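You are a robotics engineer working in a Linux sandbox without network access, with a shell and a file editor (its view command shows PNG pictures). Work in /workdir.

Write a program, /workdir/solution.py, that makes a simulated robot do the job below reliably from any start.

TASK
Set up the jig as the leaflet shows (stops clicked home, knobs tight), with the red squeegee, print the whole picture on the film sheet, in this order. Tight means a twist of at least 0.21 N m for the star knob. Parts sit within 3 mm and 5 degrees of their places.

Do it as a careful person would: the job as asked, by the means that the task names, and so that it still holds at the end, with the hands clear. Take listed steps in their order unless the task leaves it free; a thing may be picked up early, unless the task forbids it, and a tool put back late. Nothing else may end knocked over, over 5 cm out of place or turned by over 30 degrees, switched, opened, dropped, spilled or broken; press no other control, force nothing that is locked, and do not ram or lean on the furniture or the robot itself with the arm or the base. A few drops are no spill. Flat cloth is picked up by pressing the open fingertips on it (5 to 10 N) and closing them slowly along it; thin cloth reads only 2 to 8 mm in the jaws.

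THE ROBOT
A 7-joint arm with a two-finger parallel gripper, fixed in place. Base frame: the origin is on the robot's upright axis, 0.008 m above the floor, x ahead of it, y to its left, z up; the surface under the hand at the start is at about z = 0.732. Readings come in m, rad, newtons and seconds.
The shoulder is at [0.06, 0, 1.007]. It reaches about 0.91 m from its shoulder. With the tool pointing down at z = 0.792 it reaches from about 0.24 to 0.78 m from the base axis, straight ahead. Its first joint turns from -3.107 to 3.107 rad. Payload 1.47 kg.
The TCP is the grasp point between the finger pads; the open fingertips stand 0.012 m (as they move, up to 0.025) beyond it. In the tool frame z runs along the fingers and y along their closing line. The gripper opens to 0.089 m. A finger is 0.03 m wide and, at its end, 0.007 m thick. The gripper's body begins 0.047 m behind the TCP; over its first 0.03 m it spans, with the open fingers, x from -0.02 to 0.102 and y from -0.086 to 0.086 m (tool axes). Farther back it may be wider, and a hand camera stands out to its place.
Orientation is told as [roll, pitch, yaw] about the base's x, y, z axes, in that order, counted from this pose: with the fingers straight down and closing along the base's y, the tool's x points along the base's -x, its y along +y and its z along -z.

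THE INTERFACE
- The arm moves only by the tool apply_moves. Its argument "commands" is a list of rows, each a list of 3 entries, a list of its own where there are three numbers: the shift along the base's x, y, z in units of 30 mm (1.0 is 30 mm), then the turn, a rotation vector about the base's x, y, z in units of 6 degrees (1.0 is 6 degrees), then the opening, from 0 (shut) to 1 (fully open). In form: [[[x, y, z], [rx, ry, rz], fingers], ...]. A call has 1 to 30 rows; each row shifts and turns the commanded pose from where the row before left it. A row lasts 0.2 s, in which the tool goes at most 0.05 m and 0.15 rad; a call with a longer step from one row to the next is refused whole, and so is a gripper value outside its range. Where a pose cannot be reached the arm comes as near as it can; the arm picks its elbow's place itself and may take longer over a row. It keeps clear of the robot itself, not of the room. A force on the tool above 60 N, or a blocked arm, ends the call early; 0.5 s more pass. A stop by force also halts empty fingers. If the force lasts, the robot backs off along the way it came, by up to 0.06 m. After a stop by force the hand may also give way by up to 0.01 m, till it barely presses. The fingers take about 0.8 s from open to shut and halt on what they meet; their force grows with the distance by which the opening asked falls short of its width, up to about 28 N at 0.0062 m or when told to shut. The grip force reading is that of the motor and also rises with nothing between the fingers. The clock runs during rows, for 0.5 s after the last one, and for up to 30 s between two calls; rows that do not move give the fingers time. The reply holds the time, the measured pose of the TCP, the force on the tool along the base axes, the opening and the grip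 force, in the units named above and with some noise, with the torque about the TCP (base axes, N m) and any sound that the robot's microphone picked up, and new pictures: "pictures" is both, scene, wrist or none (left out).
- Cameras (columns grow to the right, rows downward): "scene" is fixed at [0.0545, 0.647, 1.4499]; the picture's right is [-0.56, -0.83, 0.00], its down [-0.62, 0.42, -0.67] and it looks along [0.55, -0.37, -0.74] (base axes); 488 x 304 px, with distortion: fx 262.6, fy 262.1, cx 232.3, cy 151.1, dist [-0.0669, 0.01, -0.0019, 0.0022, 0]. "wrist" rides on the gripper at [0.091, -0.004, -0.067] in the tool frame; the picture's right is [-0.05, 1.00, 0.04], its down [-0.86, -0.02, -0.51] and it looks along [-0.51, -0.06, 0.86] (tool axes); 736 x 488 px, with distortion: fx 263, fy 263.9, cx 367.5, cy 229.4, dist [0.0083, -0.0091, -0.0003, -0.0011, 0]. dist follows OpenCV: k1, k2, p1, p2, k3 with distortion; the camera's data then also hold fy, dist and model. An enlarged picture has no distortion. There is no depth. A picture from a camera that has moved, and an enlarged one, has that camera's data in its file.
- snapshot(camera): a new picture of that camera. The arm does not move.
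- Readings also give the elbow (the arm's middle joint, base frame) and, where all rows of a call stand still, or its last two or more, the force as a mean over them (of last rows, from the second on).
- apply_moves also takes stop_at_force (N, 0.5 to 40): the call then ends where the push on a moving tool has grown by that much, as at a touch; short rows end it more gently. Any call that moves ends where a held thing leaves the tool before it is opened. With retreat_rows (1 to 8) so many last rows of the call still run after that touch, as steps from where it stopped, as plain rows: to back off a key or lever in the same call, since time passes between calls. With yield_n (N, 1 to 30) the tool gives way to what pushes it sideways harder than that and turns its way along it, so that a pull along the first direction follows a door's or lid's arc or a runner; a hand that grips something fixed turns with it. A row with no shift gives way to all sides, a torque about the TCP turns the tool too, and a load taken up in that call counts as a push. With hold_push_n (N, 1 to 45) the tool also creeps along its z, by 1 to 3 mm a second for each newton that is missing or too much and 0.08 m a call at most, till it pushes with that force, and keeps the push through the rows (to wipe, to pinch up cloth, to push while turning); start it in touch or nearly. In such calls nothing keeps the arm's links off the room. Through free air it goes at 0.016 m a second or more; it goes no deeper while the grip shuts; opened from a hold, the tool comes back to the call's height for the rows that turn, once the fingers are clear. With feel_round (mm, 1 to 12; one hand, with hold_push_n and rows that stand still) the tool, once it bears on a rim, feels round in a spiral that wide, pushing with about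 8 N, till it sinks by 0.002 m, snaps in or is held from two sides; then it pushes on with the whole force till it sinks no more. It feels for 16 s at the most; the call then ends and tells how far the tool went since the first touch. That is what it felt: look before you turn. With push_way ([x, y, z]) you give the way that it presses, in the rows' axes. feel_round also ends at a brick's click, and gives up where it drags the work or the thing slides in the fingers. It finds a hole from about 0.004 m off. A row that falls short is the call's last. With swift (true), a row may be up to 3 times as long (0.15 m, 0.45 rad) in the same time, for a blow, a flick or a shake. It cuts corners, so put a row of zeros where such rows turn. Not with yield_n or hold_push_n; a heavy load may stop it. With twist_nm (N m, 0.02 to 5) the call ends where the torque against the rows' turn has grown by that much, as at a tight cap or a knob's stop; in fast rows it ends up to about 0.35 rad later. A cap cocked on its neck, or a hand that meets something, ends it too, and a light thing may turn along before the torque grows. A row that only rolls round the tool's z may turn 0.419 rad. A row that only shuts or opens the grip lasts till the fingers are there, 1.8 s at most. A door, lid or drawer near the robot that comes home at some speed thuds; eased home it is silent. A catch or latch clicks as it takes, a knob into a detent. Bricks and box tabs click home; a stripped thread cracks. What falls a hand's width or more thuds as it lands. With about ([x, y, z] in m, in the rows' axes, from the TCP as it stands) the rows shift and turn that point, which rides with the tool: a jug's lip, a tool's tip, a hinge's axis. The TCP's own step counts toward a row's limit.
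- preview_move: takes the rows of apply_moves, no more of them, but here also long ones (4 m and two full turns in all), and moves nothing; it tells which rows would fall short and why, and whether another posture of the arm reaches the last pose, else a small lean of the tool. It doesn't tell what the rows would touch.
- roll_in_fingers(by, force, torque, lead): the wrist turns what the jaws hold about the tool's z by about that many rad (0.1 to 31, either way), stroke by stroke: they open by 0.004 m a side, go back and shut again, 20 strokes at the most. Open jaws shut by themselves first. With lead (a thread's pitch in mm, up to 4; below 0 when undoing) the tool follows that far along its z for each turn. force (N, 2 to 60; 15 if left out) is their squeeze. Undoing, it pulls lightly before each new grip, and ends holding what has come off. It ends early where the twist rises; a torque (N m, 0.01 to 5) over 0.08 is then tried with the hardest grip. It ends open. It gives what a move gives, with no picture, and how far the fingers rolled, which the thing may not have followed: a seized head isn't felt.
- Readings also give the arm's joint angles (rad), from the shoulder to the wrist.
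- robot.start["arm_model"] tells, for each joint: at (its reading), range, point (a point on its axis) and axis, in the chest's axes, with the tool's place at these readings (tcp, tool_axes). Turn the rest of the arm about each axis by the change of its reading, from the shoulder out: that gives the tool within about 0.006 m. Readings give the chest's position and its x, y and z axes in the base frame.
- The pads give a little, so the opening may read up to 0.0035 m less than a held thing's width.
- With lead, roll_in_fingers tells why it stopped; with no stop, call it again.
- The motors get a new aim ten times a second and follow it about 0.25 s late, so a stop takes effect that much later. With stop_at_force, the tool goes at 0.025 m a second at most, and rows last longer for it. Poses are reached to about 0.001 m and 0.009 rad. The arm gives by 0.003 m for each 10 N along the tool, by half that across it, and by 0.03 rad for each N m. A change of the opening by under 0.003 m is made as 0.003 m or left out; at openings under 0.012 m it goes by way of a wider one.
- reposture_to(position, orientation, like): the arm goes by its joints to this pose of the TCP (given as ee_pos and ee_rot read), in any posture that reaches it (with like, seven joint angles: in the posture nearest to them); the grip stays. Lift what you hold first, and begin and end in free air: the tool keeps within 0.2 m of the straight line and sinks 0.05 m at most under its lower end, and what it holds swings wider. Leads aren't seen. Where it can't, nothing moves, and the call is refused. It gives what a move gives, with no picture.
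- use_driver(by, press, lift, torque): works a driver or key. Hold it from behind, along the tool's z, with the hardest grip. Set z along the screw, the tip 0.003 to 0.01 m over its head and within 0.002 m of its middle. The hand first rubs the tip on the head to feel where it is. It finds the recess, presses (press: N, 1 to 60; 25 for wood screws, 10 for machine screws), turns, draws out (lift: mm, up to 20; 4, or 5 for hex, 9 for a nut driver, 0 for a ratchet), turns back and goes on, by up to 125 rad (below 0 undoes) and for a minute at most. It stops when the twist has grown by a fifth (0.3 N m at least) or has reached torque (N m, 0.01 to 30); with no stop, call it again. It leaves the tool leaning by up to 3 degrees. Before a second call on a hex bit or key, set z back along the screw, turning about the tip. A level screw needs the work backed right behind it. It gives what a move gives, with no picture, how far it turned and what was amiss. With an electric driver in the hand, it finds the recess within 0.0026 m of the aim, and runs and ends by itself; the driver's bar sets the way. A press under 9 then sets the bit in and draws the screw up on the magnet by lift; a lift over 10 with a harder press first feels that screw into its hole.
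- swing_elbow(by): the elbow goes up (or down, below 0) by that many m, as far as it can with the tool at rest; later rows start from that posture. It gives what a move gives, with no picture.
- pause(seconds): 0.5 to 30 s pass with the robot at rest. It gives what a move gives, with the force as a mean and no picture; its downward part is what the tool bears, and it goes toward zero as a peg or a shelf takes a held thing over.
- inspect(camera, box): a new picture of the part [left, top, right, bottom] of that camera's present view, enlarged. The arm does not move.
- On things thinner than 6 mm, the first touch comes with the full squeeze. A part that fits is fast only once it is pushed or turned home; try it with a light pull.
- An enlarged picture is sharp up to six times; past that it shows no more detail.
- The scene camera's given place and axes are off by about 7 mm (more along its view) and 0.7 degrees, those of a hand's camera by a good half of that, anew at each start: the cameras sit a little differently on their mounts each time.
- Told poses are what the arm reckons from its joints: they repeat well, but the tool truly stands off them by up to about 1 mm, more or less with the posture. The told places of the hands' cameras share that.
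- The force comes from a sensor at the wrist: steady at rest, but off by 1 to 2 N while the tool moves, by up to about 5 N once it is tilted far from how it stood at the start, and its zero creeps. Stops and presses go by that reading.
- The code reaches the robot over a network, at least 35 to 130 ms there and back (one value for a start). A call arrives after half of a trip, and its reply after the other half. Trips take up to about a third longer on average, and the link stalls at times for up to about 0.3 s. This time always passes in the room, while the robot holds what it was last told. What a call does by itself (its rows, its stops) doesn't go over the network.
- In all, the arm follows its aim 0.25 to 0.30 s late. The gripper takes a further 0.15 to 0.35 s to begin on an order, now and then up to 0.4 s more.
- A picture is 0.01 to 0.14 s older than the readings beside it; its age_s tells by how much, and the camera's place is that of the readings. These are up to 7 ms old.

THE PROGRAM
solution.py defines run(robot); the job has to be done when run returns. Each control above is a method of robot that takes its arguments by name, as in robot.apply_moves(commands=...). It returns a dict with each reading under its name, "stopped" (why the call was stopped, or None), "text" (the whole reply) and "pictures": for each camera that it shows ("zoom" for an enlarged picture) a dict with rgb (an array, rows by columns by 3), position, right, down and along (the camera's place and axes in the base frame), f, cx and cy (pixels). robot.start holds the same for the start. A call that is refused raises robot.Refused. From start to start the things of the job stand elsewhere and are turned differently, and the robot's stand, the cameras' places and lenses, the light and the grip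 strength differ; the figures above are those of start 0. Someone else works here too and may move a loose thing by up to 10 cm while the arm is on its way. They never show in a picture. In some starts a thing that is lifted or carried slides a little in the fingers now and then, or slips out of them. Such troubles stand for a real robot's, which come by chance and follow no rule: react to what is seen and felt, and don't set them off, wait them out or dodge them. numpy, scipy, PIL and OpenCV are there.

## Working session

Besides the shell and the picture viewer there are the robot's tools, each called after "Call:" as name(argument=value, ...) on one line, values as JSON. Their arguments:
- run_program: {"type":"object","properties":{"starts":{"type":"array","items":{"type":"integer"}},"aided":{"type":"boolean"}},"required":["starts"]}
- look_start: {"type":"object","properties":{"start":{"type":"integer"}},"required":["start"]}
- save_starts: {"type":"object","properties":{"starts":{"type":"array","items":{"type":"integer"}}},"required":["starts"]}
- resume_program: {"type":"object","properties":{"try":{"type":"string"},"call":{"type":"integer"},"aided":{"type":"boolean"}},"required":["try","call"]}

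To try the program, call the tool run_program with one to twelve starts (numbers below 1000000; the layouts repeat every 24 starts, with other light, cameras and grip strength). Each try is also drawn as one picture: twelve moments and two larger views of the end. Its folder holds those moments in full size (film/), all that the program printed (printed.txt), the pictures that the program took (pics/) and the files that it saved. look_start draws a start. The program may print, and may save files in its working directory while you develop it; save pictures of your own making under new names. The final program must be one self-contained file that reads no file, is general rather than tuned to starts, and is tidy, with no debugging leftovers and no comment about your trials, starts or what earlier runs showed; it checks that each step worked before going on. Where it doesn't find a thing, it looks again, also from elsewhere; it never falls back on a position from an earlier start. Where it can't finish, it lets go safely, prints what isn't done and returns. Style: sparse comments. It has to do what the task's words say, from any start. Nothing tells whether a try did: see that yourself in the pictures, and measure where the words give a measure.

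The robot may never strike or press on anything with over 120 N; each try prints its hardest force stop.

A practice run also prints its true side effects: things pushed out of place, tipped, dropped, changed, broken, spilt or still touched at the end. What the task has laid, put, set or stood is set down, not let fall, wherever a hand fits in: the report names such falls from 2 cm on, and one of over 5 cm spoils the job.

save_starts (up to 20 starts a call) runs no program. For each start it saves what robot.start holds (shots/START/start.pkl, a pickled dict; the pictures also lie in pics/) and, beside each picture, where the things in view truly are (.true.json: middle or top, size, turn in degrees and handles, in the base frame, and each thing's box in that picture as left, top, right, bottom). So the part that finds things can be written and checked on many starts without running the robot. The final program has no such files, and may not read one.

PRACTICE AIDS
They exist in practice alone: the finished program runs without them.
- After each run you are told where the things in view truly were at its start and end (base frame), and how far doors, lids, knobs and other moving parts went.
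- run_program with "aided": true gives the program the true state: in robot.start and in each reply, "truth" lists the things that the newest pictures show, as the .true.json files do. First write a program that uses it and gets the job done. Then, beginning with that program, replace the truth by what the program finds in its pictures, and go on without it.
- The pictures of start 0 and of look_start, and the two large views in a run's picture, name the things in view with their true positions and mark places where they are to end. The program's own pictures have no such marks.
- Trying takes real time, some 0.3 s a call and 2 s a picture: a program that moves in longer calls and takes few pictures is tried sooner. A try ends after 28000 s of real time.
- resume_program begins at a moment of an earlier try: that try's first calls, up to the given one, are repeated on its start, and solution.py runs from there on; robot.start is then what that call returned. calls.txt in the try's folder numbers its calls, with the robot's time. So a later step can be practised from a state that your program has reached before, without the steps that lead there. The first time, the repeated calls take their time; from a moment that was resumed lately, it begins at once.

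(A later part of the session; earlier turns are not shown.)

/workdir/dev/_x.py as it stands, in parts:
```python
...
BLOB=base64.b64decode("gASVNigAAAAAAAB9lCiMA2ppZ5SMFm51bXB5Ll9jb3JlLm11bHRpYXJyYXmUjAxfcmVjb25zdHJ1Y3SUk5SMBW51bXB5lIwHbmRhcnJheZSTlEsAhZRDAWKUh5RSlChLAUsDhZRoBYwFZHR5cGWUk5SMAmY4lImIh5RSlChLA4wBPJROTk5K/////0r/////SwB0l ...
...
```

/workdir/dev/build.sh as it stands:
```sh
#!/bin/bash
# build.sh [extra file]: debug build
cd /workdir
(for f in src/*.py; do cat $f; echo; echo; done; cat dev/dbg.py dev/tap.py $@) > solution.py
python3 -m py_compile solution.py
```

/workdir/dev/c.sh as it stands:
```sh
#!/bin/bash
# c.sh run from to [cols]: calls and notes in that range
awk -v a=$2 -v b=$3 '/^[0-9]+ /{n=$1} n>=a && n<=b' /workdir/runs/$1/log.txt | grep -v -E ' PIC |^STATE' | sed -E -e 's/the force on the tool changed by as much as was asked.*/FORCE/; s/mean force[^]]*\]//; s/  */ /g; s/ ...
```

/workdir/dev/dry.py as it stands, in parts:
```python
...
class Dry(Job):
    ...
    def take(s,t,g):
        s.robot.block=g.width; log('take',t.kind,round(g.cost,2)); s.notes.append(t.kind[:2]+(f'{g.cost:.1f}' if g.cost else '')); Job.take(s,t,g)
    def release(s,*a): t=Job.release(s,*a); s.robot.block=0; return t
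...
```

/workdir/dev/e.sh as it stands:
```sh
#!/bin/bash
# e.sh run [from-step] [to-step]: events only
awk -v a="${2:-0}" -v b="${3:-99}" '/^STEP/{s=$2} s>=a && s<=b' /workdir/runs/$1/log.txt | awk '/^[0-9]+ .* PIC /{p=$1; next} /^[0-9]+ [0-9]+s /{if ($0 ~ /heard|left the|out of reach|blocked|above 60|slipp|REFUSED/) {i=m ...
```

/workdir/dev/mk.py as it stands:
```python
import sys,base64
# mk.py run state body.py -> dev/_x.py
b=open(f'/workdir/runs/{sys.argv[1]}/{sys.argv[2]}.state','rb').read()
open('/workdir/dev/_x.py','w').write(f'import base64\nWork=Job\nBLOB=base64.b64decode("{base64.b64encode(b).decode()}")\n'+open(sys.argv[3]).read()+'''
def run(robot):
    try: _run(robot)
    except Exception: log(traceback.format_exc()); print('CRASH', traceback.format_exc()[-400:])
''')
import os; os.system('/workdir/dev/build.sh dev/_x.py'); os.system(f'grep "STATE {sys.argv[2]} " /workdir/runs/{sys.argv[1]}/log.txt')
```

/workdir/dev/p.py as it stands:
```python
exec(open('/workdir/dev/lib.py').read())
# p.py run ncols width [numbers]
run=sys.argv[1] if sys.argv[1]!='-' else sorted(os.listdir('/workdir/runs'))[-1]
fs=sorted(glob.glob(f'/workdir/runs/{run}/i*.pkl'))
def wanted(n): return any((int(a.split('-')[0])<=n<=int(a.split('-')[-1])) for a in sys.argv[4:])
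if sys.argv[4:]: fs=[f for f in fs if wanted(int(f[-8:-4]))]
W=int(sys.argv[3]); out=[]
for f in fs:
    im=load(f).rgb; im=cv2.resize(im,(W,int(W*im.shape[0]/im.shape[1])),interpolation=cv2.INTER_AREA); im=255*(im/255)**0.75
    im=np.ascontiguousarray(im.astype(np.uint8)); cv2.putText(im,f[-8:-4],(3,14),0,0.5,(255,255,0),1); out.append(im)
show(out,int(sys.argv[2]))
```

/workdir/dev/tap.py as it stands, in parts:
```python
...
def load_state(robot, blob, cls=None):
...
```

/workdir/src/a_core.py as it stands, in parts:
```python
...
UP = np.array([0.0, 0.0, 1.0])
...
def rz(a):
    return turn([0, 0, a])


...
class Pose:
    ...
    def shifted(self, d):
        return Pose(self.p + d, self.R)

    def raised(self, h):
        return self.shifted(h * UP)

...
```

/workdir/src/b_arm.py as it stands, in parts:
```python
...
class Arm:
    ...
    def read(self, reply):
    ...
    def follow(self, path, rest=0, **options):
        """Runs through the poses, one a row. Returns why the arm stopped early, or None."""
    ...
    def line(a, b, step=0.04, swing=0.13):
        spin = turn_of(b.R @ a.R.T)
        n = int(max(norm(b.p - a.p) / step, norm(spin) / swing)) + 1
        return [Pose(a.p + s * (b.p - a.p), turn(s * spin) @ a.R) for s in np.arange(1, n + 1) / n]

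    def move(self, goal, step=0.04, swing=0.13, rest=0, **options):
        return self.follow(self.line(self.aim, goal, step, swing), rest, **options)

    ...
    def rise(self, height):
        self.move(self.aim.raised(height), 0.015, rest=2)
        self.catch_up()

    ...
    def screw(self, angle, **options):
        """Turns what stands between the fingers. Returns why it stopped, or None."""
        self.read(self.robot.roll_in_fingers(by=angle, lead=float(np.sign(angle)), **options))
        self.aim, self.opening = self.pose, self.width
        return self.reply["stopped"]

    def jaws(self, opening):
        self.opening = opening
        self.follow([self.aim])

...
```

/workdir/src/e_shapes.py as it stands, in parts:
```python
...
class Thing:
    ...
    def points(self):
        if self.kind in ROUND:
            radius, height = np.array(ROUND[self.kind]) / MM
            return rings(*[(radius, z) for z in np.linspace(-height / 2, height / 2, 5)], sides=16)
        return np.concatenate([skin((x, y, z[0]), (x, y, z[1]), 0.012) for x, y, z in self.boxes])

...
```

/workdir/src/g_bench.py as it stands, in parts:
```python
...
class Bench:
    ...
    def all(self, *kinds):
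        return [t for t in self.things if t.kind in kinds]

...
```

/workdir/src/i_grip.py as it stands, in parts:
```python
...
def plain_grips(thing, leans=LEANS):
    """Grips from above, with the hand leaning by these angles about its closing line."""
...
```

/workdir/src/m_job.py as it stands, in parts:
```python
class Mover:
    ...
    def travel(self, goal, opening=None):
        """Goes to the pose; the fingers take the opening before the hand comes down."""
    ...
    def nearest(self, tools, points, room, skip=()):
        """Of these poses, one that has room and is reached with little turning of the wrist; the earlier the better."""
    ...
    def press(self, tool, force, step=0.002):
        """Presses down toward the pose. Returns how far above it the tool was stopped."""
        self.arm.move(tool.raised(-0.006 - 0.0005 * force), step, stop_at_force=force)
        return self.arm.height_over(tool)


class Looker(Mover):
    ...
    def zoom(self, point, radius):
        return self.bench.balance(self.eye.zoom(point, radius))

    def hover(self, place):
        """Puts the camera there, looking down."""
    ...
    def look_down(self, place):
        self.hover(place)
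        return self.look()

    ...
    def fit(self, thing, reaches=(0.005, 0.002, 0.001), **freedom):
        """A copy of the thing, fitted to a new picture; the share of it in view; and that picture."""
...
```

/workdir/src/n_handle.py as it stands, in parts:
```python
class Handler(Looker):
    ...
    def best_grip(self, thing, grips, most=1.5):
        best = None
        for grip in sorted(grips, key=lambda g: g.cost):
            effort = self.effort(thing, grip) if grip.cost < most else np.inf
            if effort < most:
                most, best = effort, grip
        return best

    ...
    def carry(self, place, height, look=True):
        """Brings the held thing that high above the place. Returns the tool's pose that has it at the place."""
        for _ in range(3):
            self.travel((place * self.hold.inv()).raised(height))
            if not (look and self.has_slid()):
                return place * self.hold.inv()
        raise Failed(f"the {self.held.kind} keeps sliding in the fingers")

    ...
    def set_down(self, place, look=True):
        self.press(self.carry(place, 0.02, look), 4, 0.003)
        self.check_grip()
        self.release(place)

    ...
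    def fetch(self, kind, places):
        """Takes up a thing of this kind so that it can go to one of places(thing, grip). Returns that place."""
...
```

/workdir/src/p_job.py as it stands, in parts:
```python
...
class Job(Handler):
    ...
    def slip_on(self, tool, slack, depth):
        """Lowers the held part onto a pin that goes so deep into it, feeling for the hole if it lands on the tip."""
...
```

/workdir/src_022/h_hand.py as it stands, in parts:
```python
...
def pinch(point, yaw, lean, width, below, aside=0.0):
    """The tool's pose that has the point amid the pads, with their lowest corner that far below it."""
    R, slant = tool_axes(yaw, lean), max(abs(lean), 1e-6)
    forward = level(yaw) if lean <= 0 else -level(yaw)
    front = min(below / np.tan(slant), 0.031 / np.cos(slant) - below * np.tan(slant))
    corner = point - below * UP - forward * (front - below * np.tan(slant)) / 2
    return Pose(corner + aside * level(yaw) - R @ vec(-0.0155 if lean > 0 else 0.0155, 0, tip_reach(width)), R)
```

```bash
cd /workdir && python3 dev/p.py 028_start2 4 400; dev/c.sh 028_start2 0 999 120 | grep hold_pu | awk '{$2="";$3=""; print}' | sed -E 's/ w22.*//' | paste - - - - - | sed -E 's/hold_pu=//g; s/ +/ /g' | cut -c1-330
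```

```text
488 n6 3 p [108.2 0.5 95.6] F [0.3 0.3 0.4]	489 n6 3 p [69.5 -0.3 95.7] F [0.5 1. 1.]	490 n6 3 p [32.5 -0. 95.8] F [0.4 1. 0.7]	491 n6 3 p [-6.2 -0.6 95.5] F [0.8 0.1 0.1]	492 n6 3 p [-43.4 -0.6 95.7] F [0. 0.9 -0.3]
493 n6 3 p [-81.7 -1.1 95.6] F [0.3 0.7 0.]	499 n6 6 p [108.5 0.2 95.5] F [-0.8 0.7 4.7]	500 n6 6 p [72.4 0.4 95.6] F [1.7 0.9 3.9]	501 n6 6 p [33.9 0.3 95.5] F [1.8 0.4 3.8]	502 n6 6 p [-3.2 -0.4 95.5] F [1.8 1.2 4.4]
503 n6 6 p [-41.9 -0.6 95.7] F [1.3 0.3 3.2]	504 n6 6 p [-80.2 -0.8 95.6] F [1.3 1.1 3.4]	510 n6 9 p [110.1 0.2 95.5] F [-0.3 0.1 6.7]	511 n6 9 p [74.7 0.4 95.6] F [1.9 0.9 7.5]	512 n6 9 p [36.9 -0.3 95.6] F [1.7 0.6 8.2]
513 n6 9 p [-1.5 -0.4 95.5] F [1.6 1.2 6.9]	514 n6 9 p [-39.2 -0.7 95.5] F [2. 1.4 6.8]	515 n6 9 p [-77.1 -1.1 95.5] F [1.8 0.2 7.2]	521 n6 12.5 p [110.2 0.6 95.2] F [-2. 0.8 10.5]	522 n5 12.5 p [80.2 0.5 95.5] F [1.9 0.7 10.1]
523 n5 12.5 p [46.9 0.8 95.6] F [2.7 0.5 10.1]	524 n5 12.5 p [13.4 0.5 95.3] F [2.1 1.5 11.4]	530 n6 12.5 p [110.5 -0.1 95.2] F [-1.9 -0.3 10.6]	531 n6 12.5 p [75.5 -0.4 95.1] F [2.5 0.4 9.8]	532 n6 12.5 p [37.7 -0.4 95.3] F [2.7 0.9 10.4]
533 n6 12.5 p [-0.2 -0.6 95.2] F [2.6 0.9 9.4]	534 n6 12.5 p [-37.8 -1.1 95.1] F [2.7 1. 11.7]	535 n6 12.5 p [-76.6 -1. 95.5] F [2.1 0.5 10.1]	541 n6 12.5 p [110.4 -0.4 95.1] F [-1.6 0.6 10.5]	542 n6 12.5 p [72.3 -0.4 95.2] F [2.2 0.3 9.7]
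543 n6 12.5 p [31.9 -0.2 95.3] F [2.9 0.2 10.3]	544 n6 12.5 p [-9.5 -0. 95.4] F [2.5 0.3 9.3]	545 n6 12.5 p [-51. -0.1 95.2] F [1.8 0.9 10.2]	546 n6 12.5 p [-91.2 0.2 95.] F [2.5 0.1 10.2]	552 n6 18 p [111.3 0.1 94.9] F [-3.4 1.3 15.3]
553 n6 18 p [75.1 0.2 94.9] F [3.4 0.4 16.5]	554 n6 18 p [33.7 0.3 95.] F [3.3 1.3 16.4]	555 n6 18 p [-6.3 0.4 95.1] F [4. 0. 16.4]	556 n6 18 p [-47.7 0.4 95.1] F [3.7 0.4 16.1]	557 n6 18 p [-88.6 0.2 95.] F [3.5 1.4 16.5]
```

View /workdir/v/a.png

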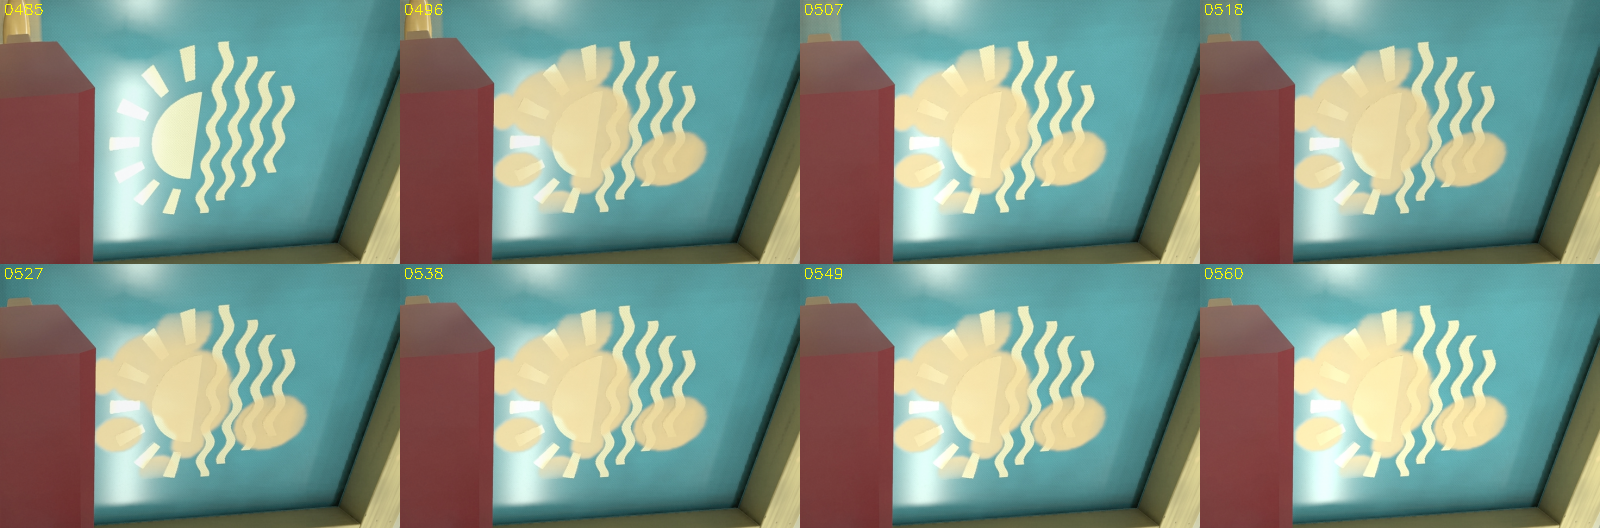

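```bash
cd /workdir && cat > /tmp/b.py <<'E'
def _run(robot):
    w=load_state(robot,BLOB); a=w.arm; J=w.jig; a.aim=a.pose; a.opening=a.width; X=J.R[:,0]
    for knob in w.bench.all('knob'):
        tools=[pinch(knob.pose.p+0.0065*UP,k*np.pi/3,0,0.03,0.005) for k in range(6)]
        tool=w.nearest(tools,w.hand.points(0.045),0.002,[knob]); w.travel(tool.raised(0.03),0.045); a.move(tool,0.01,rest=1)
        a.screw(-9,force=40); a.jaws(0.045); a.rise(0.03)
    tool=pinch(J([-0.1325,0,0.0165]),J.yaw+np.pi/2,0,0.025,0.006); w.travel(tool.raised(0.04),0.04); a.move(tool,0.01,rest=1); a.jaws(0)
    a.move(tool.raised(0.0007).shifted(-0.115*X),0.01,rest=1,stop_at_force=30); a.jaws(0.04); a.rise(0.05)
    w.look_down(J([0.1,0,0.26])); w.zoom(J([0.05,0,0]),0.08)
E
python3 dev/mk.py 027_start2 s15 /tmp/b.py
```

```text
STATE s15 after call 468
```

Call:
resume_program(try="027_start2", call=492, aided=true)

```text
start 2: the program ran to its end; ended at 1732 s after 39 calls; force stops 0; side effects: pj knob2 was turned back after it was tightened; picture: runs/029_start2/film.png
truly, at the start (base frame, m): teal printing screen middle [0.537, 0.339, 0.751], turned 39.0 degrees; brass spacer middle [0.492, -0.337, 0.752], turned -46.0 degrees; brass spacer middle [0.381, -0.273, 0.752], turned 173.0 degrees; brass spacer middle [0.656, -0.199, 0.752], turned -76.0 degrees; brass spacer middle [0.727, -0.367, 0.752], turned -156.0 degrees; clamp bar middle [0.383, -0.445, 0.743], turned -102.0 degrees; clamp bar middle [0.33, -0.59, 0.743], turned -149.0 degrees; register stop middle [0.452, -0.288, 0.746], turned 80.0 degrees; register stop middle [0.63, -0.278, 0.746], turned -53.0 degrees; register stop middle [0.343, -0.356, 0.746], turned -103.0 degrees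; star knob middle [0.314, -0.302, 0.751], turned 97.0 degrees; star knob middle [0.506, -0.283, 0.751], turned 164.0 degrees; star knob middle [0.293, -0.237, 0.751], turned -121.0 degrees; star knob middle [0.683, -0.422, 0.751], turned -139.0 degrees; red squeegee middle [0.562, -0.377, 0.795], turned -95.0 degrees; film sheet middle [0.436, -0.065, 0.757], its own corners [[0.333, 0.029, 0.756], [0.319, -0.14, 0.757], [0.538, -0.159, 0.756], [0.553, 0.01, 0.757]], 100% lying open
truly, at the end (base frame, m): teal printing screen middle [0.356, -0.06, 0.771], turned -95.0 degrees; brass spacer middle [0.518, -0.199, 0.77], turned 11.0 degrees; clamp bar middle [0.454, 0.061, 0.788], turned -96.0 degrees; clamp bar middle [0.432, -0.192, 0.788], turned -94.0 degrees; register stop middle [0.591, -0.138, 0.767], turned 19.0 degrees; register stop middle [0.602, -0.019, 0.767], turned -4.0 degrees; star knob middle [0.517, -0.199, 0.807], turned -119.0 degrees; star knob middle [0.37, 0.068, 0.807], turned -31.0 degrees; star knob middle [0.539, 0.054, 0.807], turned 10.0 degrees; star knob middle [0.348, -0.185, 0.807], turned 56.0 degrees; red squeegee middle [0.562, -0.377, 0.795], turned -95.0 degrees; film sheet middle [0.436, -0.065, 0.757], its own corners [[0.333, 0.029, 0.756], [0.319, -0.14, 0.757], [0.538, -0.159, 0.756], [0.553, 0.01, 0.757]], 100% lying open; leaflet middle [0.835, -0.124, 0.871], turned -106.0 degrees
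```

```bash
cd /workdir && python3 dev/p.py 029_start2 2 736; dev/e.sh 027_start0 9 10 150 | head -60
```

```text
 STEP 9 bar 1
273 fit bar 0.98 1.0 [0. 0. 0.] 0.0 T jig [-0. -0.4 0.5] tilt 0
277 fit bar 0.98 1.0 [0.1 -0.6 0. ] 0.0 T jig [-0.1 0.2 0.5] tilt 0
281 496s mount/put_bar/carry/travel/glide stopped: the held thing left the tool; the commanded pose is now the measured one
277 FAILED mount the arm did not arrive (the held thing left the tool; the commanded pose is now the measured one)
353 FAILED let_go no bar is to be seen
sits bar 0.0 0.0 T jig [16.7 -58.5 -6.5] tilt 16
366 fit bar 0.98 1.0 [-0. 0. 0.] 0.0 T jig [-0.2 -0.7 0.5] tilt 0
370 fit bar 0.98 1.0 [0.1 -0.5 0. ] 0.0 T jig [-0.2 -0.2 0.5] tilt 0
377 fit bar 0.7 0.5 [-0.9 -0.1 -0.5] 0.01 T tool [0.6 -0.3 -0.7] tilt 0
slid 0.0016 T tool [-0.3 -0.3 -0.2] tilt 0
slip_on 0.0037
sits bar 0.82 0.0004 T jig [-0.6 -0.1 5.5] tilt 11
385 STEP 10 bar 2
strayed 0.4171
453 FAILED mount no bar is to be seen
sits bar 0.0 0.0 T jig [17.8 196.4 -3.5] tilt 7
531 FAILED mount no bar is to be seen
sits bar 0.0 0.0 T jig [17.8 196.4 -3.5] tilt 7
609 FAILED mount no bar is to be seen
sits bar 0.0 0.0 T jig [17.8 196.4 -3.5] tilt 7
687 FAILED mount no bar is to be seen
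sits bar 0.0 0.0 T jig [17.8 196.4 -3.5] tilt 7
765 FAILED mount no bar is to be seen
sits bar 0.0 0.0 T jig [17.8 196.4 -3.5] tilt 7
842 FAILED mount no bar is to be seen
>> Not done (no bar is to be seen): bar 2, knob 1, knob 2, knob 3, knob 4, print
```

View /workdir/v/a.png

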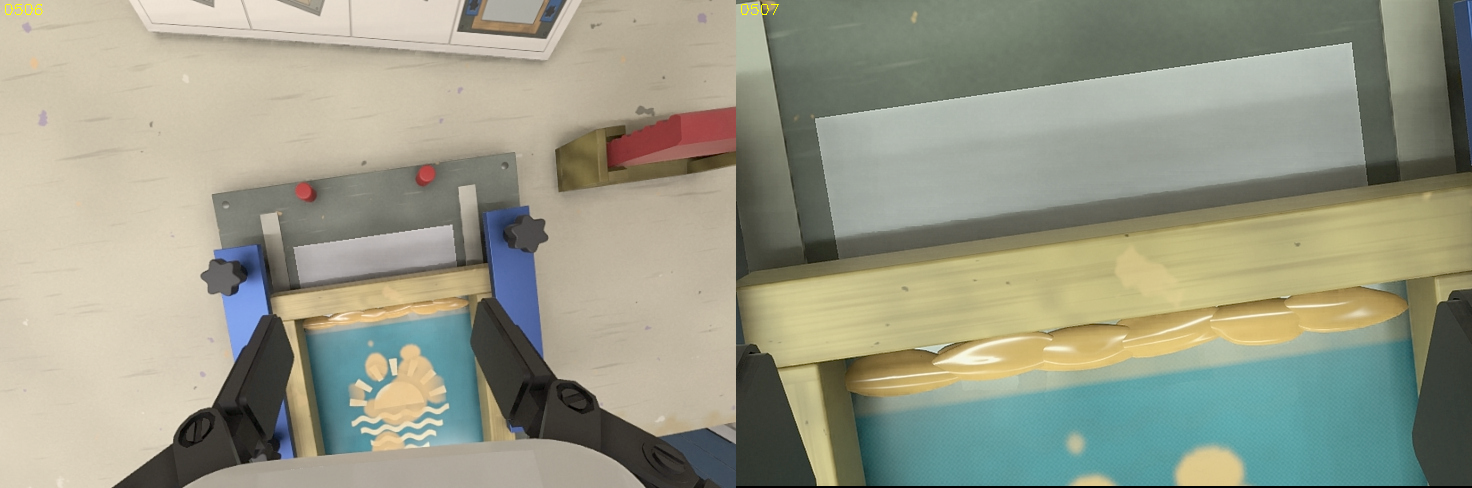

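```bash
cd /workdir && tail -1 runs/029_start2/calls.txt; dev/c.sh 029_start2 499 502 200; cat > /tmp/b.py <<'E'
def _run(robot):
    w=load_state(robot,BLOB); a=w.arm; J=w.jig; a.aim=a.pose; a.opening=a.width; X=J.R[:,0]
    tool=pinch(J([0.1325-0.088,0,0.0165]),J.yaw+np.pi/2,0,0.025,0.006); w.travel(tool.raised(0.04),0.04); a.move(tool,0.01,rest=1); a.jaws(0)
    a.move(tool.shifted(-0.085*X),0.01,rest=1,stop_at_force=30); a.jaws(0.04); a.rise(0.05)
    w.look_down(J([0.1,0,0.26])); w.zoom(J([0.02,0,0]),0.08)
E
python3 dev/mk.py 027_start2 s15 /tmp/b.py
```

```text
531 1732.0 s inspect
499 1721s n13 stop_at=30 p [-220.2 -0.3 36.8] F [1.8 0.4 2.] w25.0 g28.0 out of reach, approached as far as the arm can: row 10 (row 10: joint 4 at its end (1 is at the shoulder); short by 0.007 m and
500 1722s jaws n1 p [-220.4 0.1 36.7] F [0.2 0. 0.1] w39.7 g0.1 
501 1724s rise n6 p [-220.8 0.1 86.3] F [-0. 0.3 0.] w39.7 g0.1 
502 1726s hover/travel/climb n2 p [-220.9 0.6 101.8] F [0.2 0.2 0.1] w39.7 g0.0
STATE s15 after call 468
```

Call:
resume_program(try="029_start2", call=531, aided=true)

```text
start 2: the program ran to its end; ended at 1754 s after 13 calls; force stops 0; side effects: pj knob2 was turned back after it was tightened; picture: runs/030_start2/film.png
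truly, at the start (base frame, m): teal printing screen middle [0.537, 0.339, 0.751], turned 39.0 degrees; brass spacer middle [0.492, -0.337, 0.752], turned -46.0 degrees; brass spacer middle [0.381, -0.273, 0.752], turned 173.0 degrees; brass spacer middle [0.656, -0.199, 0.752], turned -76.0 degrees; brass spacer middle [0.727, -0.367, 0.752], turned -156.0 degrees; clamp bar middle [0.383, -0.445, 0.743], turned -102.0 degrees; clamp bar middle [0.33, -0.59, 0.743], turned -149.0 degrees; register stop middle [0.452, -0.288, 0.746], turned 80.0 degrees; register stop middle [0.63, -0.278, 0.746], turned -53.0 degrees; register stop middle [0.343, -0.356, 0.746], turned -103.0 degrees; star knob middle [0.314, -0.302, 0.751], turned 97.0 degrees; star knob middle [0.506, -0.283, 0.751], turned 164.0 degrees; star knob middle [0.293, -0.237, 0.751], turned -121.0 degrees; star knob middle [0.683, -0.422, 0.751], turned -139.0 degrees; red squeegee middle [0.562, -0.377, 0.795], turned -95.0 degrees; film sheet middle [0.436, -0.065, 0.757], its own corners [[0.333, 0.029, 0.756], [0.319, -0.14, 0.757], [0.538, -0.159, 0.756], [0.553, 0.01, 0.757]], 100% lying open
truly, at the end (base frame, m): teal printing screen middle [0.282, -0.055, 0.771], turned -95.0 degrees; clamp bar middle [0.454, 0.061, 0.788], turned -95.0 degrees; clamp bar middle [0.433, -0.192, 0.788], turned -95.0 degrees; register stop middle [0.591, -0.138, 0.767], turned 19.0 degrees; register stop middle [0.602, -0.019, 0.767], turned -4.0 degrees; star knob middle [0.517, -0.199, 0.807], turned -119.0 degrees; star knob middle [0.37, 0.068, 0.807], turned -31.0 degrees; star knob middle [0.539, 0.054, 0.807], turned 10.0 degrees; star knob middle [0.348, -0.185, 0.807], turned 56.0 degrees;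 red squeegee middle [0.562, -0.377, 0.795], turned -95.0 degrees; film sheet middle [0.436, -0.065, 0.757], its own corners [[0.333, 0.029, 0.756], [0.319, -0.14, 0.757], [0.538, -0.159, 0.756], [0.553, 0.01, 0.757]], 100% lying open; leaflet middle [0.835, -0.124, 0.871], turned -106.0 degrees
```

```bash
cd /workdir && python3 dev/p.py 030_start2 2 600
```

```text
(no output)
```

View /workdir/v/a.png

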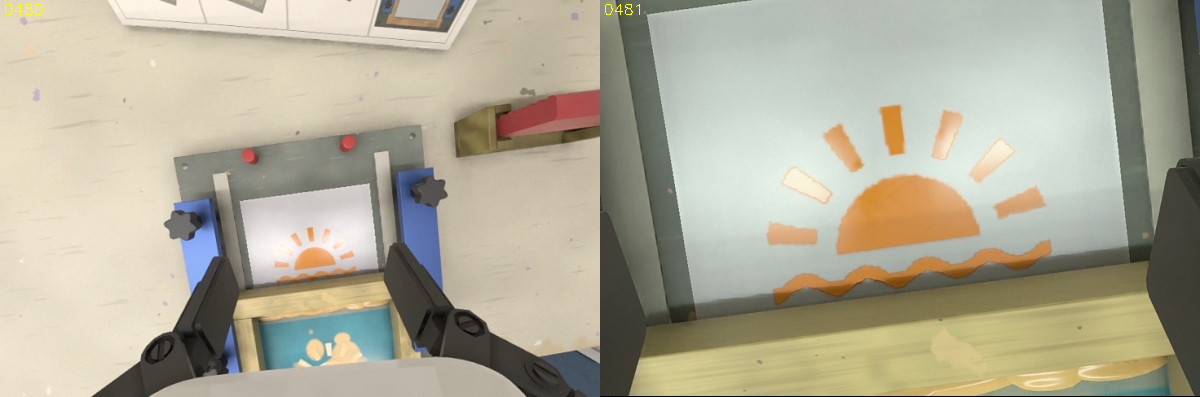

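```bash
cd /workdir && cat > /tmp/b.py <<'E'
def _run(robot):
    w=load_state(robot,BLOB); a=w.arm; J=w.jig; a.aim=a.pose; a.opening=a.width; X=J.R[:,0]
    tool=pinch(J([0.1325-0.162,0,0.0165]),J.yaw+np.pi/2,0,0.025,0.006); w.travel(tool.raised(0.04),0.04); a.move(tool,0.01,rest=1); a.jaws(0)
    a.move(tool.shifted(-0.055*X),0.01,rest=1,stop_at_force=30); a.jaws(0.04); a.rise(0.05)
    w.look_down(J([0.08,0.1,0.26])); w.zoom(J([-0.01,0,0]),0.07); w.look_down(J([0.16,-0.1,0.26])); w.zoom(J([-0.01,0,0]),0.07)
E
python3 dev/mk.py 027_start2 s15 /tmp/b.py
```

```text
STATE s15 after call 468
```

Call:
resume_program(try="030_start2", call=544)

```text
start 2: the program ran to its end; ended at 1778 s after 17 calls; force stops 0; side effects: pj knob2 was turned back after it was tightened; picture: runs/031_start2/film.png
truly, at the start (base frame, m): teal printing screen middle [0.537, 0.339, 0.751], turned 39.0 degrees; brass spacer middle [0.492, -0.337, 0.752], turned -46.0 degrees; brass spacer middle [0.381, -0.273, 0.752], turned 173.0 degrees; brass spacer middle [0.656, -0.199, 0.752], turned -76.0 degrees; brass spacer middle [0.727, -0.367, 0.752], turned -156.0 degrees; clamp bar middle [0.383, -0.445, 0.743], turned -102.0 degrees; clamp bar middle [0.33, -0.59, 0.743], turned -149.0 degrees; register stop middle [0.452, -0.288, 0.746], turned 80.0 degrees; register stop middle [0.63, -0.278, 0.746], turned -53.0 degrees; register stop middle [0.343, -0.356, 0.746], turned -103.0 degrees; star knob middle [0.314, -0.302, 0.751], turned 97.0 degrees; star knob middle [0.506, -0.283, 0.751], turned 164.0 degrees; star knob middle [0.293, -0.237, 0.751], turned -121.0 degrees; star knob middle [0.683, -0.422, 0.751], turned -139.0 degrees; red squeegee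 middle [0.562, -0.377, 0.795], turned -95.0 degrees; film sheet middle [0.436, -0.065, 0.757], its own corners [[0.333, 0.029, 0.756], [0.319, -0.14, 0.757], [0.538, -0.159, 0.756], [0.553, 0.01, 0.757]], 100% lying open
truly, at the end (base frame, m): teal printing screen middle [0.281, -0.055, 0.771], turned -95.0 degrees; brass spacer middle [0.539, 0.054, 0.77], turned 139.0 degrees; clamp bar middle [0.455, 0.061, 0.788], turned -95.0 degrees; clamp bar middle [0.434, -0.193, 0.788], turned -95.0 degrees; register stop middle [0.591, -0.138, 0.767], turned 19.0 degrees; register stop middle [0.602, -0.019, 0.767], turned -4.0 degrees; star knob middle [0.517, -0.199, 0.807], turned -119.0 degrees; star knob middle [0.539, 0.054, 0.807], turned 10.0 degrees; star knob middle [0.348, -0.185, 0.807], turned 56.0 degrees; red squeegee middle [0.562, -0.377, 0.795], turned -95.0 degrees; film sheet middle [0.436, -0.065, 0.757], its own corners [[0.333, 0.029, 0.756], [0.319, -0.14, 0.757], [0.538, -0.159, 0.756], [0.553, 0.01, 0.757]], 100% lying open; leaflet middle [0.835, -0.124, 0.871], turned -106.0 degrees
```

```bash
cd /workdir && python3 dev/p.py 031_start2 4 400;  dev/c.sh 031_start2 0 999 200 | grep "stop_at=30"
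```

```text
474 1764s n7 stop_at=30 p [-32.2 -0.1 36.3] F [7.4 -0.6 0.1] w25.3 g28.2 stopped in row 3: FORCE
```

View /workdir/v/a.png

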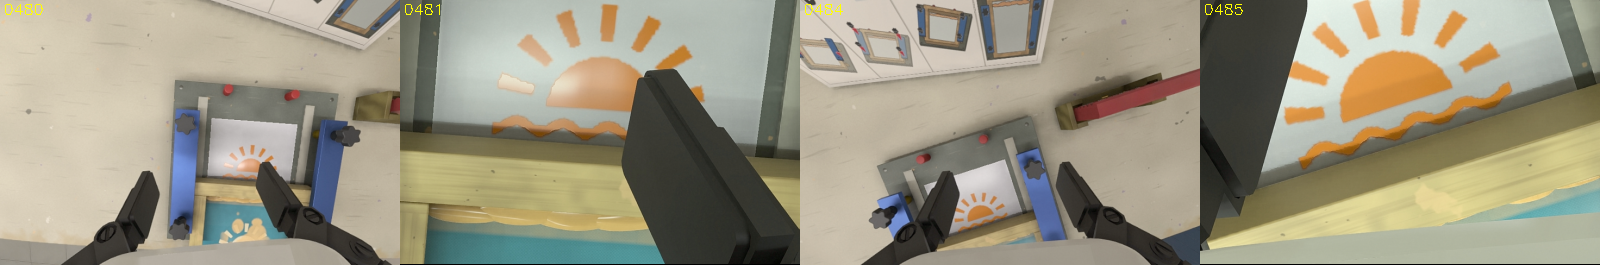

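```bash
cd /workdir && cat > /tmp/b.py <<'E'
def _run(robot):
    w=load_state(robot,BLOB); a=w.arm; J=w.jig; X=J.R[:,0]
    start=J([0.108,0,0.0545])
    place=w.fetch("squeegee", lambda thing, grip: [Pose(start, rz(J.yaw + t)) for t in (0, np.pi)])
    tool=w.carry(place,0.04); w.press(tool,3,0.004)
    for F,L in ((3,0.075),(5,0.018),(7,0.018),(9,0.018),(12.5,0.061)):
        a.follow([a.aim]*8+a.line(a.aim,a.aim.shifted(-L*X),0.0075),hold_push_n=F)
    a.rise(0.05); w.slip_on(w.carry(w.origin,0.06),0.004,0.04); w.release(w.origin)
    s=w.bench.all('screen')[0]; s.fixed=False; s.way_known=True
    w.hover(s.pose.p+0.28*UP); s.pose=w.fit(s,(0.02,0.01,0.005,0.002))[0].pose
    g=w.best_grip(s,plain_grips(s)); s.failures=1; w.take(s,g); p=Pose(J([0.03,0.38,0.0125-0.018]),s.pose.R); w.set_down(p,False)
    w.look_down(J([0,0,0.26])); w.zoom(J([-0.01,0,0]),0.07)
E
python3 dev/mk.py 027_start2 s5 /tmp/b.py
```

```text
STATE s5 after call 188
```

Call:
resume_program(try="027_start2", call=188)

```text
start 2: the program ran to its end; ended at 442 s after 48 calls; force stops 0; side effects: none; picture: runs/032_start2/film.png
truly, at the start (base frame, m): teal printing screen middle [0.537, 0.339, 0.751], turned 39.0 degrees; brass spacer middle [0.492, -0.337, 0.752], turned -46.0 degrees; brass spacer middle [0.381, -0.273, 0.752], turned 173.0 degrees; brass spacer middle [0.656, -0.199, 0.752], turned -76.0 degrees; brass spacer middle [0.727, -0.367, 0.752], turned -156.0 degrees; clamp bar middle [0.383, -0.445, 0.743], turned -102.0 degrees; clamp bar middle [0.33, -0.59, 0.743], turned -149.0 degrees; register stop middle [0.452, -0.288, 0.746], turned 80.0 degrees; register stop middle [0.63, -0.278, 0.746], turned -53.0 degrees; register stop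 middle [0.343, -0.356, 0.746], turned -103.0 degrees; star knob middle [0.314, -0.302, 0.751], turned 97.0 degrees; star knob middle [0.506, -0.283, 0.751], turned 164.0 degrees; star knob middle [0.293, -0.237, 0.751], turned -121.0 degrees; star knob middle [0.683, -0.422, 0.751], turned -139.0 degrees; red squeegee middle [0.562, -0.377, 0.795], turned -95.0 degrees; film sheet middle [0.436, -0.065, 0.757], its own corners [[0.333, 0.029, 0.756], [0.319, -0.14, 0.757], [0.538, -0.159, 0.756], [0.553, 0.01, 0.757]], 100% lying open
truly, at the end (base frame, m): teal printing screen middle [0.506, 0.311, 0.751], turned -95.0 degrees; brass spacer middle [0.492, -0.337, 0.752], turned -46.0 degrees; brass spacer middle [0.381, -0.273, 0.752], turned 173.0 degrees; brass spacer middle [0.656, -0.199, 0.752], turned -76.0 degrees; brass spacer middle [0.727, -0.367, 0.752], turned -156.0 degrees; clamp bar middle [0.383, -0.445, 0.743], turned -102.0 degrees; clamp bar middle [0.33, -0.59, 0.743], turned -149.0 degrees; register stop middle [0.454, 0.058, 0.767], turned 116.0 degrees; register stop middle [0.591, -0.138, 0.767], turned 19.0 degrees; register stop middle [0.602, -0.019, 0.767], turned -4.0 degrees; star knob middle [0.314, -0.302, 0.751], turned 97.0 degrees; star knob middle [0.506, -0.283, 0.751], turned 164.0 degrees; star knob middle [0.293, -0.237, 0.751], turned -121.0 degrees; star knob middle [0.683, -0.422, 0.751], turned -139.0 degrees; red squeegee middle [0.562, -0.377, 0.795], turned -95.0 degrees; film sheet middle [0.436, -0.065, 0.757], its own corners [[0.333, 0.029, 0.756], [0.319, -0.14, 0.757], [0.538, -0.159, 0.756], [0.553, 0.01, 0.757]], 100% lying open
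```

```bash
cd /workdir && python3 dev/p.py 032_start2 2 600 $(ls runs/032_start2/i*.pkl | tail -2 | sed -E 's/.*i0*([0-9]+).pkl/\1/')
```

```text
(no output)
```

View /workdir/v/a.png

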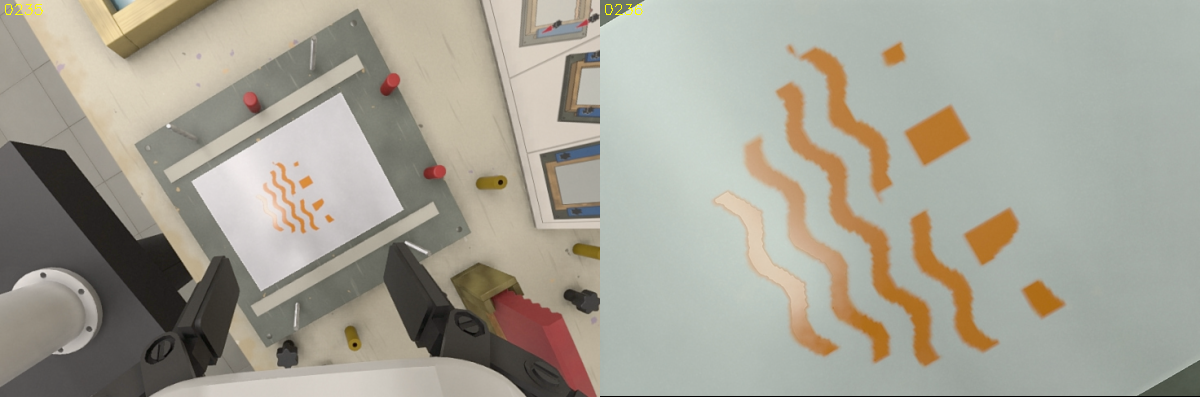

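```bash
cd /workdir; python3 - <<'E'
s=open('/tmp/b.py').read()
s=s.replace("    for F,L in ((3,0.075),(5,0.018),(7,0.018),(9,0.018),(12.5,0.061)):","    a.follow([a.aim]*4+a.line(a.aim,a.aim.shifted(-0.19*X),0.0075),hold_push_n=12.5); a.rise(0.05); tool=w.carry(place,0.04); w.press(tool,3,0.004)\n    for F,L in ((12.5,0.085),(16,0.018),(20,0.018),(26,0.018),(35,0.04)):")
open('/tmp/b.py','w').write(s)
E
python3 dev/mk.py 027_start2 s5 /tmp/b.py
```

```text
STATE s5 after call 188
```

Call:
resume_program(try="027_start2", call=188)

```text
start 2: the program ran to its end; ended at 460 s after 54 calls; force stops 0; side effects: none; picture: runs/033_start2/film.png
truly, at the start (base frame, m): teal printing screen middle [0.537, 0.339, 0.751], turned 39.0 degrees; brass spacer middle [0.492, -0.337, 0.752], turned -46.0 degrees; brass spacer middle [0.381, -0.273, 0.752], turned 173.0 degrees; brass spacer middle [0.656, -0.199, 0.752], turned -76.0 degrees; brass spacer middle [0.727, -0.367, 0.752], turned -156.0 degrees; clamp bar middle [0.383, -0.445, 0.743], turned -102.0 degrees; clamp bar middle [0.33, -0.59, 0.743], turned -149.0 degrees; register stop middle [0.452, -0.288, 0.746], turned 80.0 degrees; register stop middle [0.63, -0.278, 0.746], turned -53.0 degrees; register stop middle [0.343, -0.356, 0.746], turned -103.0 degrees; star knob middle [0.314, -0.302, 0.751], turned 97.0 degrees; star knob middle [0.506, -0.283, 0.751], turned 164.0 degrees; star knob middle [0.293, -0.237, 0.751], turned -121.0 degrees; star knob middle [0.683, -0.422, 0.751], turned -139.0 degrees; red squeegee middle [0.562, -0.377, 0.795], turned -95.0 degrees; film sheet middle [0.436, -0.065, 0.757], its own corners [[0.333, 0.029, 0.756], [0.319, -0.14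, 0.757], [0.538, -0.159, 0.756], [0.553, 0.01, 0.757]], 100% lying open
truly, at the end (base frame, m): teal printing screen middle [0.505, 0.311, 0.751], turned -95.0 degrees; brass spacer middle [0.492, -0.337, 0.752], turned -46.0 degrees; brass spacer middle [0.381, -0.273, 0.752], turned 173.0 degrees; brass spacer middle [0.656, -0.199, 0.752], turned -76.0 degrees; brass spacer middle [0.727, -0.367, 0.752], turned -156.0 degrees; clamp bar middle [0.383, -0.445, 0.743], turned -102.0 degrees; clamp bar middle [0.33, -0.59, 0.743], turned -149.0 degrees; register stop middle [0.454, 0.058, 0.767], turned 116.0 degrees; register stop middle [0.591, -0.138, 0.767], turned 19.0 degrees; register stop middle [0.602, -0.019, 0.767], turned -4.0 degrees; star knob middle [0.314, -0.302, 0.751], turned 97.0 degrees; star knob middle [0.506, -0.283, 0.751], turned 164.0 degrees; star knob middle [0.293, -0.237, 0.751], turned -121.0 degrees; star knob middle [0.683, -0.422, 0.751], turned -139.0 degrees; red squeegee middle [0.563, -0.377, 0.795], turned -95.0 degrees; film sheet middle [0.436, -0.065, 0.757], its own corners [[0.333, 0.029, 0.756], [0.319, -0.14, 0.757], [0.538, -0.159, 0.756], [0.553, 0.01, 0.757]], 100% lying open
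```

```bash
cd /workdir && python3 dev/p.py 033_start2 2 600 $(ls runs/033_start2/i*.pkl | tail -2 | sed -E 's/.*i0*([0-9]+).pkl/\1/'); dev/c.sh 033_start2 0 999 120 | grep hold_pu;  dev/c.sh 032_start2 0 999 120 | grep hold_pu
```

```text
204 387s n30 hold_pu=12.5 p [-77.2 -0.5 95.] F [3. 1. 9.8] w22.1 g27.8
210 400s n20 hold_pu=12.5 p [28.1 0.2 94.8] F [3.1 0.4 10.2] w22.1 g28.3
211 402s n11 hold_pu=16 p [10.8 0.1 95.] F [2.6 0.3 14.5] w22.1 g27.7
212 405s n11 hold_pu=20 p [-5.8 0. 94.9] F [4.1 0.6 16.6] w22.1 g28.1
213 408s n11 hold_pu=26 p [-21.3 -0.3 94.7] F [4.1 -0.8 24.] w22.1 g27.5
214 411s n14 hold_pu=35 p [-57.4 -0.5 94.3] F [5.2 0.3 32.2] w22.1 g28.4
204 382s n18 hold_pu=3 p [32.6 0.1 95.] F [0.2 0.2 0.1] w22.1 g27.7
205 385s n11 hold_pu=5 p [15.1 -0.4 95.] F [0.8 -0.2 3.1] w22.1 g27.7
206 388s n11 hold_pu=7 p [-2.3 0.5 95.2] F [1.8 0.1 4.] w22.1 g28.0
207 391s n11 hold_pu=9 p [-19.1 -0. 95.] F [2. 1.2 7.4] w22.1 g28.2
208 395s n17 hold_pu=12.5 p [-78.5 0. 95.] F [3. -0.4 10.4] w22.1 g28.4
```

View /workdir/v/a.png

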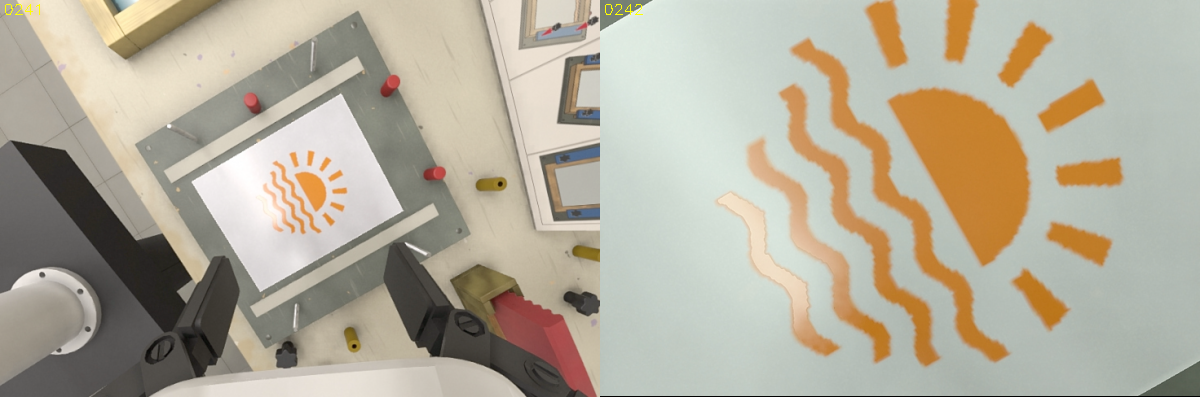

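```bash
cd /workdir && dev/e.sh 027_start4 9 14 130 | grep -v "^[0-9]* fit" | head -60; dev/c.sh 027_start2 365 384 190; cat src/c_view.py | sed -n 1,200p | grep -n -E "def |^class"
```

```text
 STEP 9 bar 1
slid 0.0014 T tool [1.4 0.5 -1.1] tilt 0
slip_on -0.0010
sits bar 0.95 0.0013 T jig [1.4 -0.5 0. ] tilt 0
304 STEP 10 bar 2
slid 0.0018 T tool [2.3 -0.2 -1.1] tilt 0
slip_on -0.0020
slip_on -0.0020
sits bar 0.94 0.0021 T jig [1.3 0.1 0. ] tilt 0
327 STEP 11 knob 1
hole 1.0403 TRUE-way 0.00
slip_on -0.0010
caught 0.1 6.6
sits knob 1.0 0.0007 T jig [1. 1. -0.5] tilt 0
knob top -0.0005
350 STEP 12 knob 2
hole 1.0330 TRUE-way 0.00
slip_on -0.0009
caught 0.2 8.4
sits knob 0.99 0.0010 T jig [0.5 1.1 -0.5] tilt 0
knob top -5.6855e-05
388 STEP 13 knob 3
hole 0.9885 TRUE-way 0.00
412 FAILED fit_knob the knob is not where it was
sits knob 0.01 0.0046 T jig [155.2 -91.3 -60.5] tilt 0
hole 0.9977 TRUE-way 0.00
slip_on 0.0016
caught 0.1 5.5
sits knob 0.99 5.7853e-05 T jig [1.2 0.4 -0.5] tilt 0
knob top -0.0002
443 STEP 14 knob 4
 new knob [238. -215. 13.] 0.8 1.0
 gone knob [216. -283. 13.] 1.0 0.0
hole 1.0106 TRUE-way 0.00
slip_on -0.0010
caught 0.1 8.6
sits knob 1.0 0.0005 T jig [0.8 0.5 -0.5] tilt 0
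strayed 0.4179
knob top -0.0003
365 817s mount/put_round/carry/travel/climb n4 p [79.2 -208.3 91.7] F [-0.1 0.2 0.1] w29.1 g28.2
366 818s mount/put_round/carry/travel/glide reposture_to p [-87.2 130.1 100.8] F [-0.2 0.4 -0.1] w29.1 g28.2
367 819s mount/put_round/carry/travel/climb n2 p [-86.7 130.3 100.8] F [-0.5 0.2 -0.1] w29.1 g27.6 
368 822s mount/put_round/slip_on/press n8 stop_at=4 p [-86.5 130.3 76.5] F [-0.1 -0.1 0.9] w29.1 g27.8 stopped in row 8: FORCE
slip_on -0.0009
369 823s mount/put_round/slip_on/is_caught n3 p [-86.6 130.2 76.5] F [7.8 3.5 -4.2] w29.1 g27.5 
370 824s mount/put_round/slip_on/is_caught n4 p [-86.4 130.3 76.4] F [-7.6 -5. 6.1] w29.1 g28.2 
371 825s mount/put_round/slip_on/is_caught n1 p [-86.5 130.3 76.4] F [-0.4 -0.1 0.2] w29.1 g28.1
caught 0.2 17.6
372 826s mount/put_round/release/jaws n1 p [-86.5 130.3 76.4] F [-0.4 0.1 0.5] w38.1 g0.0 
373 828s mount/put_round/release/rise n6 p [-87.1 130.3 121.3] F [-0.5 0.2 0.5] w38.1 g0.0 
374 833s mount/sits/hover/travel/glide reposture_to p [-87.7 78.8 173.1] F [0.2 -0.6 0.1] w38.1 g0.1
375 835s mount/sits/hover/travel/jaws n1 p [-87.6 78.8 173.1] F [0. -0.4 -0.1] w89.0 g0.0 
376 836s mount/sits/hover/travel/climb n2 p [-87.6 78.8 173.] F [0.2 -0.4 0.] w89.0 g0.0 
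sits knob 1.0 0.0009 T jig [0.2 0.2 -1.2] tilt 0
378 838s travel/glide reposture_to p [-85.4 127. 103.1] F [-0.1 0.4 0.4] w89.0 g0.0
379 840s travel/jaws n1 p [-84.7 127. 103.2] F [0.2 -0.1 0.4] w44.8 g0.0 
380 840s travel/climb n2 p [-84.7 127. 103.2] F [0.2 -0.1 0.5] w44.8 g0.1 
381 843s fit_knob n8 stop_at=6 p [-85. 127. 73.4] F [0.3 -0.1 0.3] w44.8 g0.0
382 908s screw roll_in_fingers by=31 lead=1.0 torque=0.3 p [-84.6 127. 71.] F [0.1 -0.1 0.2] w43.5 g0.0 fingers rolled: 21.118 strokes: 7
383 980s screw roll_in_fingers by=31 lead=1.0 torque=0.3 p [-85.1 126.5 69.8] F [-0.1 -0. 0.5] w44.2 g0.2 fingers rolled: 15.725 strokes: 7 stopped: the twist at the wrist rose to the torque
384 981s rise n5 p [-84.9 127.1 99.8] F [0.3 0.1 0.2] w44.2 g0.2 
1:def box_corners(x, y, z):
5:def hand_pieces(width):
18:class View:
21:    def __init__(self, picture, mount=None, tool=None, width=OPEN):
32:    def remount(self, mount):
42:    def bend(self, xy):
50:    def project(self, points, pose=None):
55:    def rays(self, pixels):
62:    def on_level(self, pixels, z):
67:    def sample(image, pixels, how=cv2.INTER_LINEAR):
73:    def shows(self, pixels, margin=2):
77:    def plan(self, frame, xs, ys, image=None):
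83:    def find_edges(self, image, pixels, normals, reach):
96:    def edge_normals(self, points, tangents, outward):
103:def rectangle_edges(x, y, z, gap=0.004, trim=0.005):
114:def robust_fit(misses, x, scale, priors=0):
```

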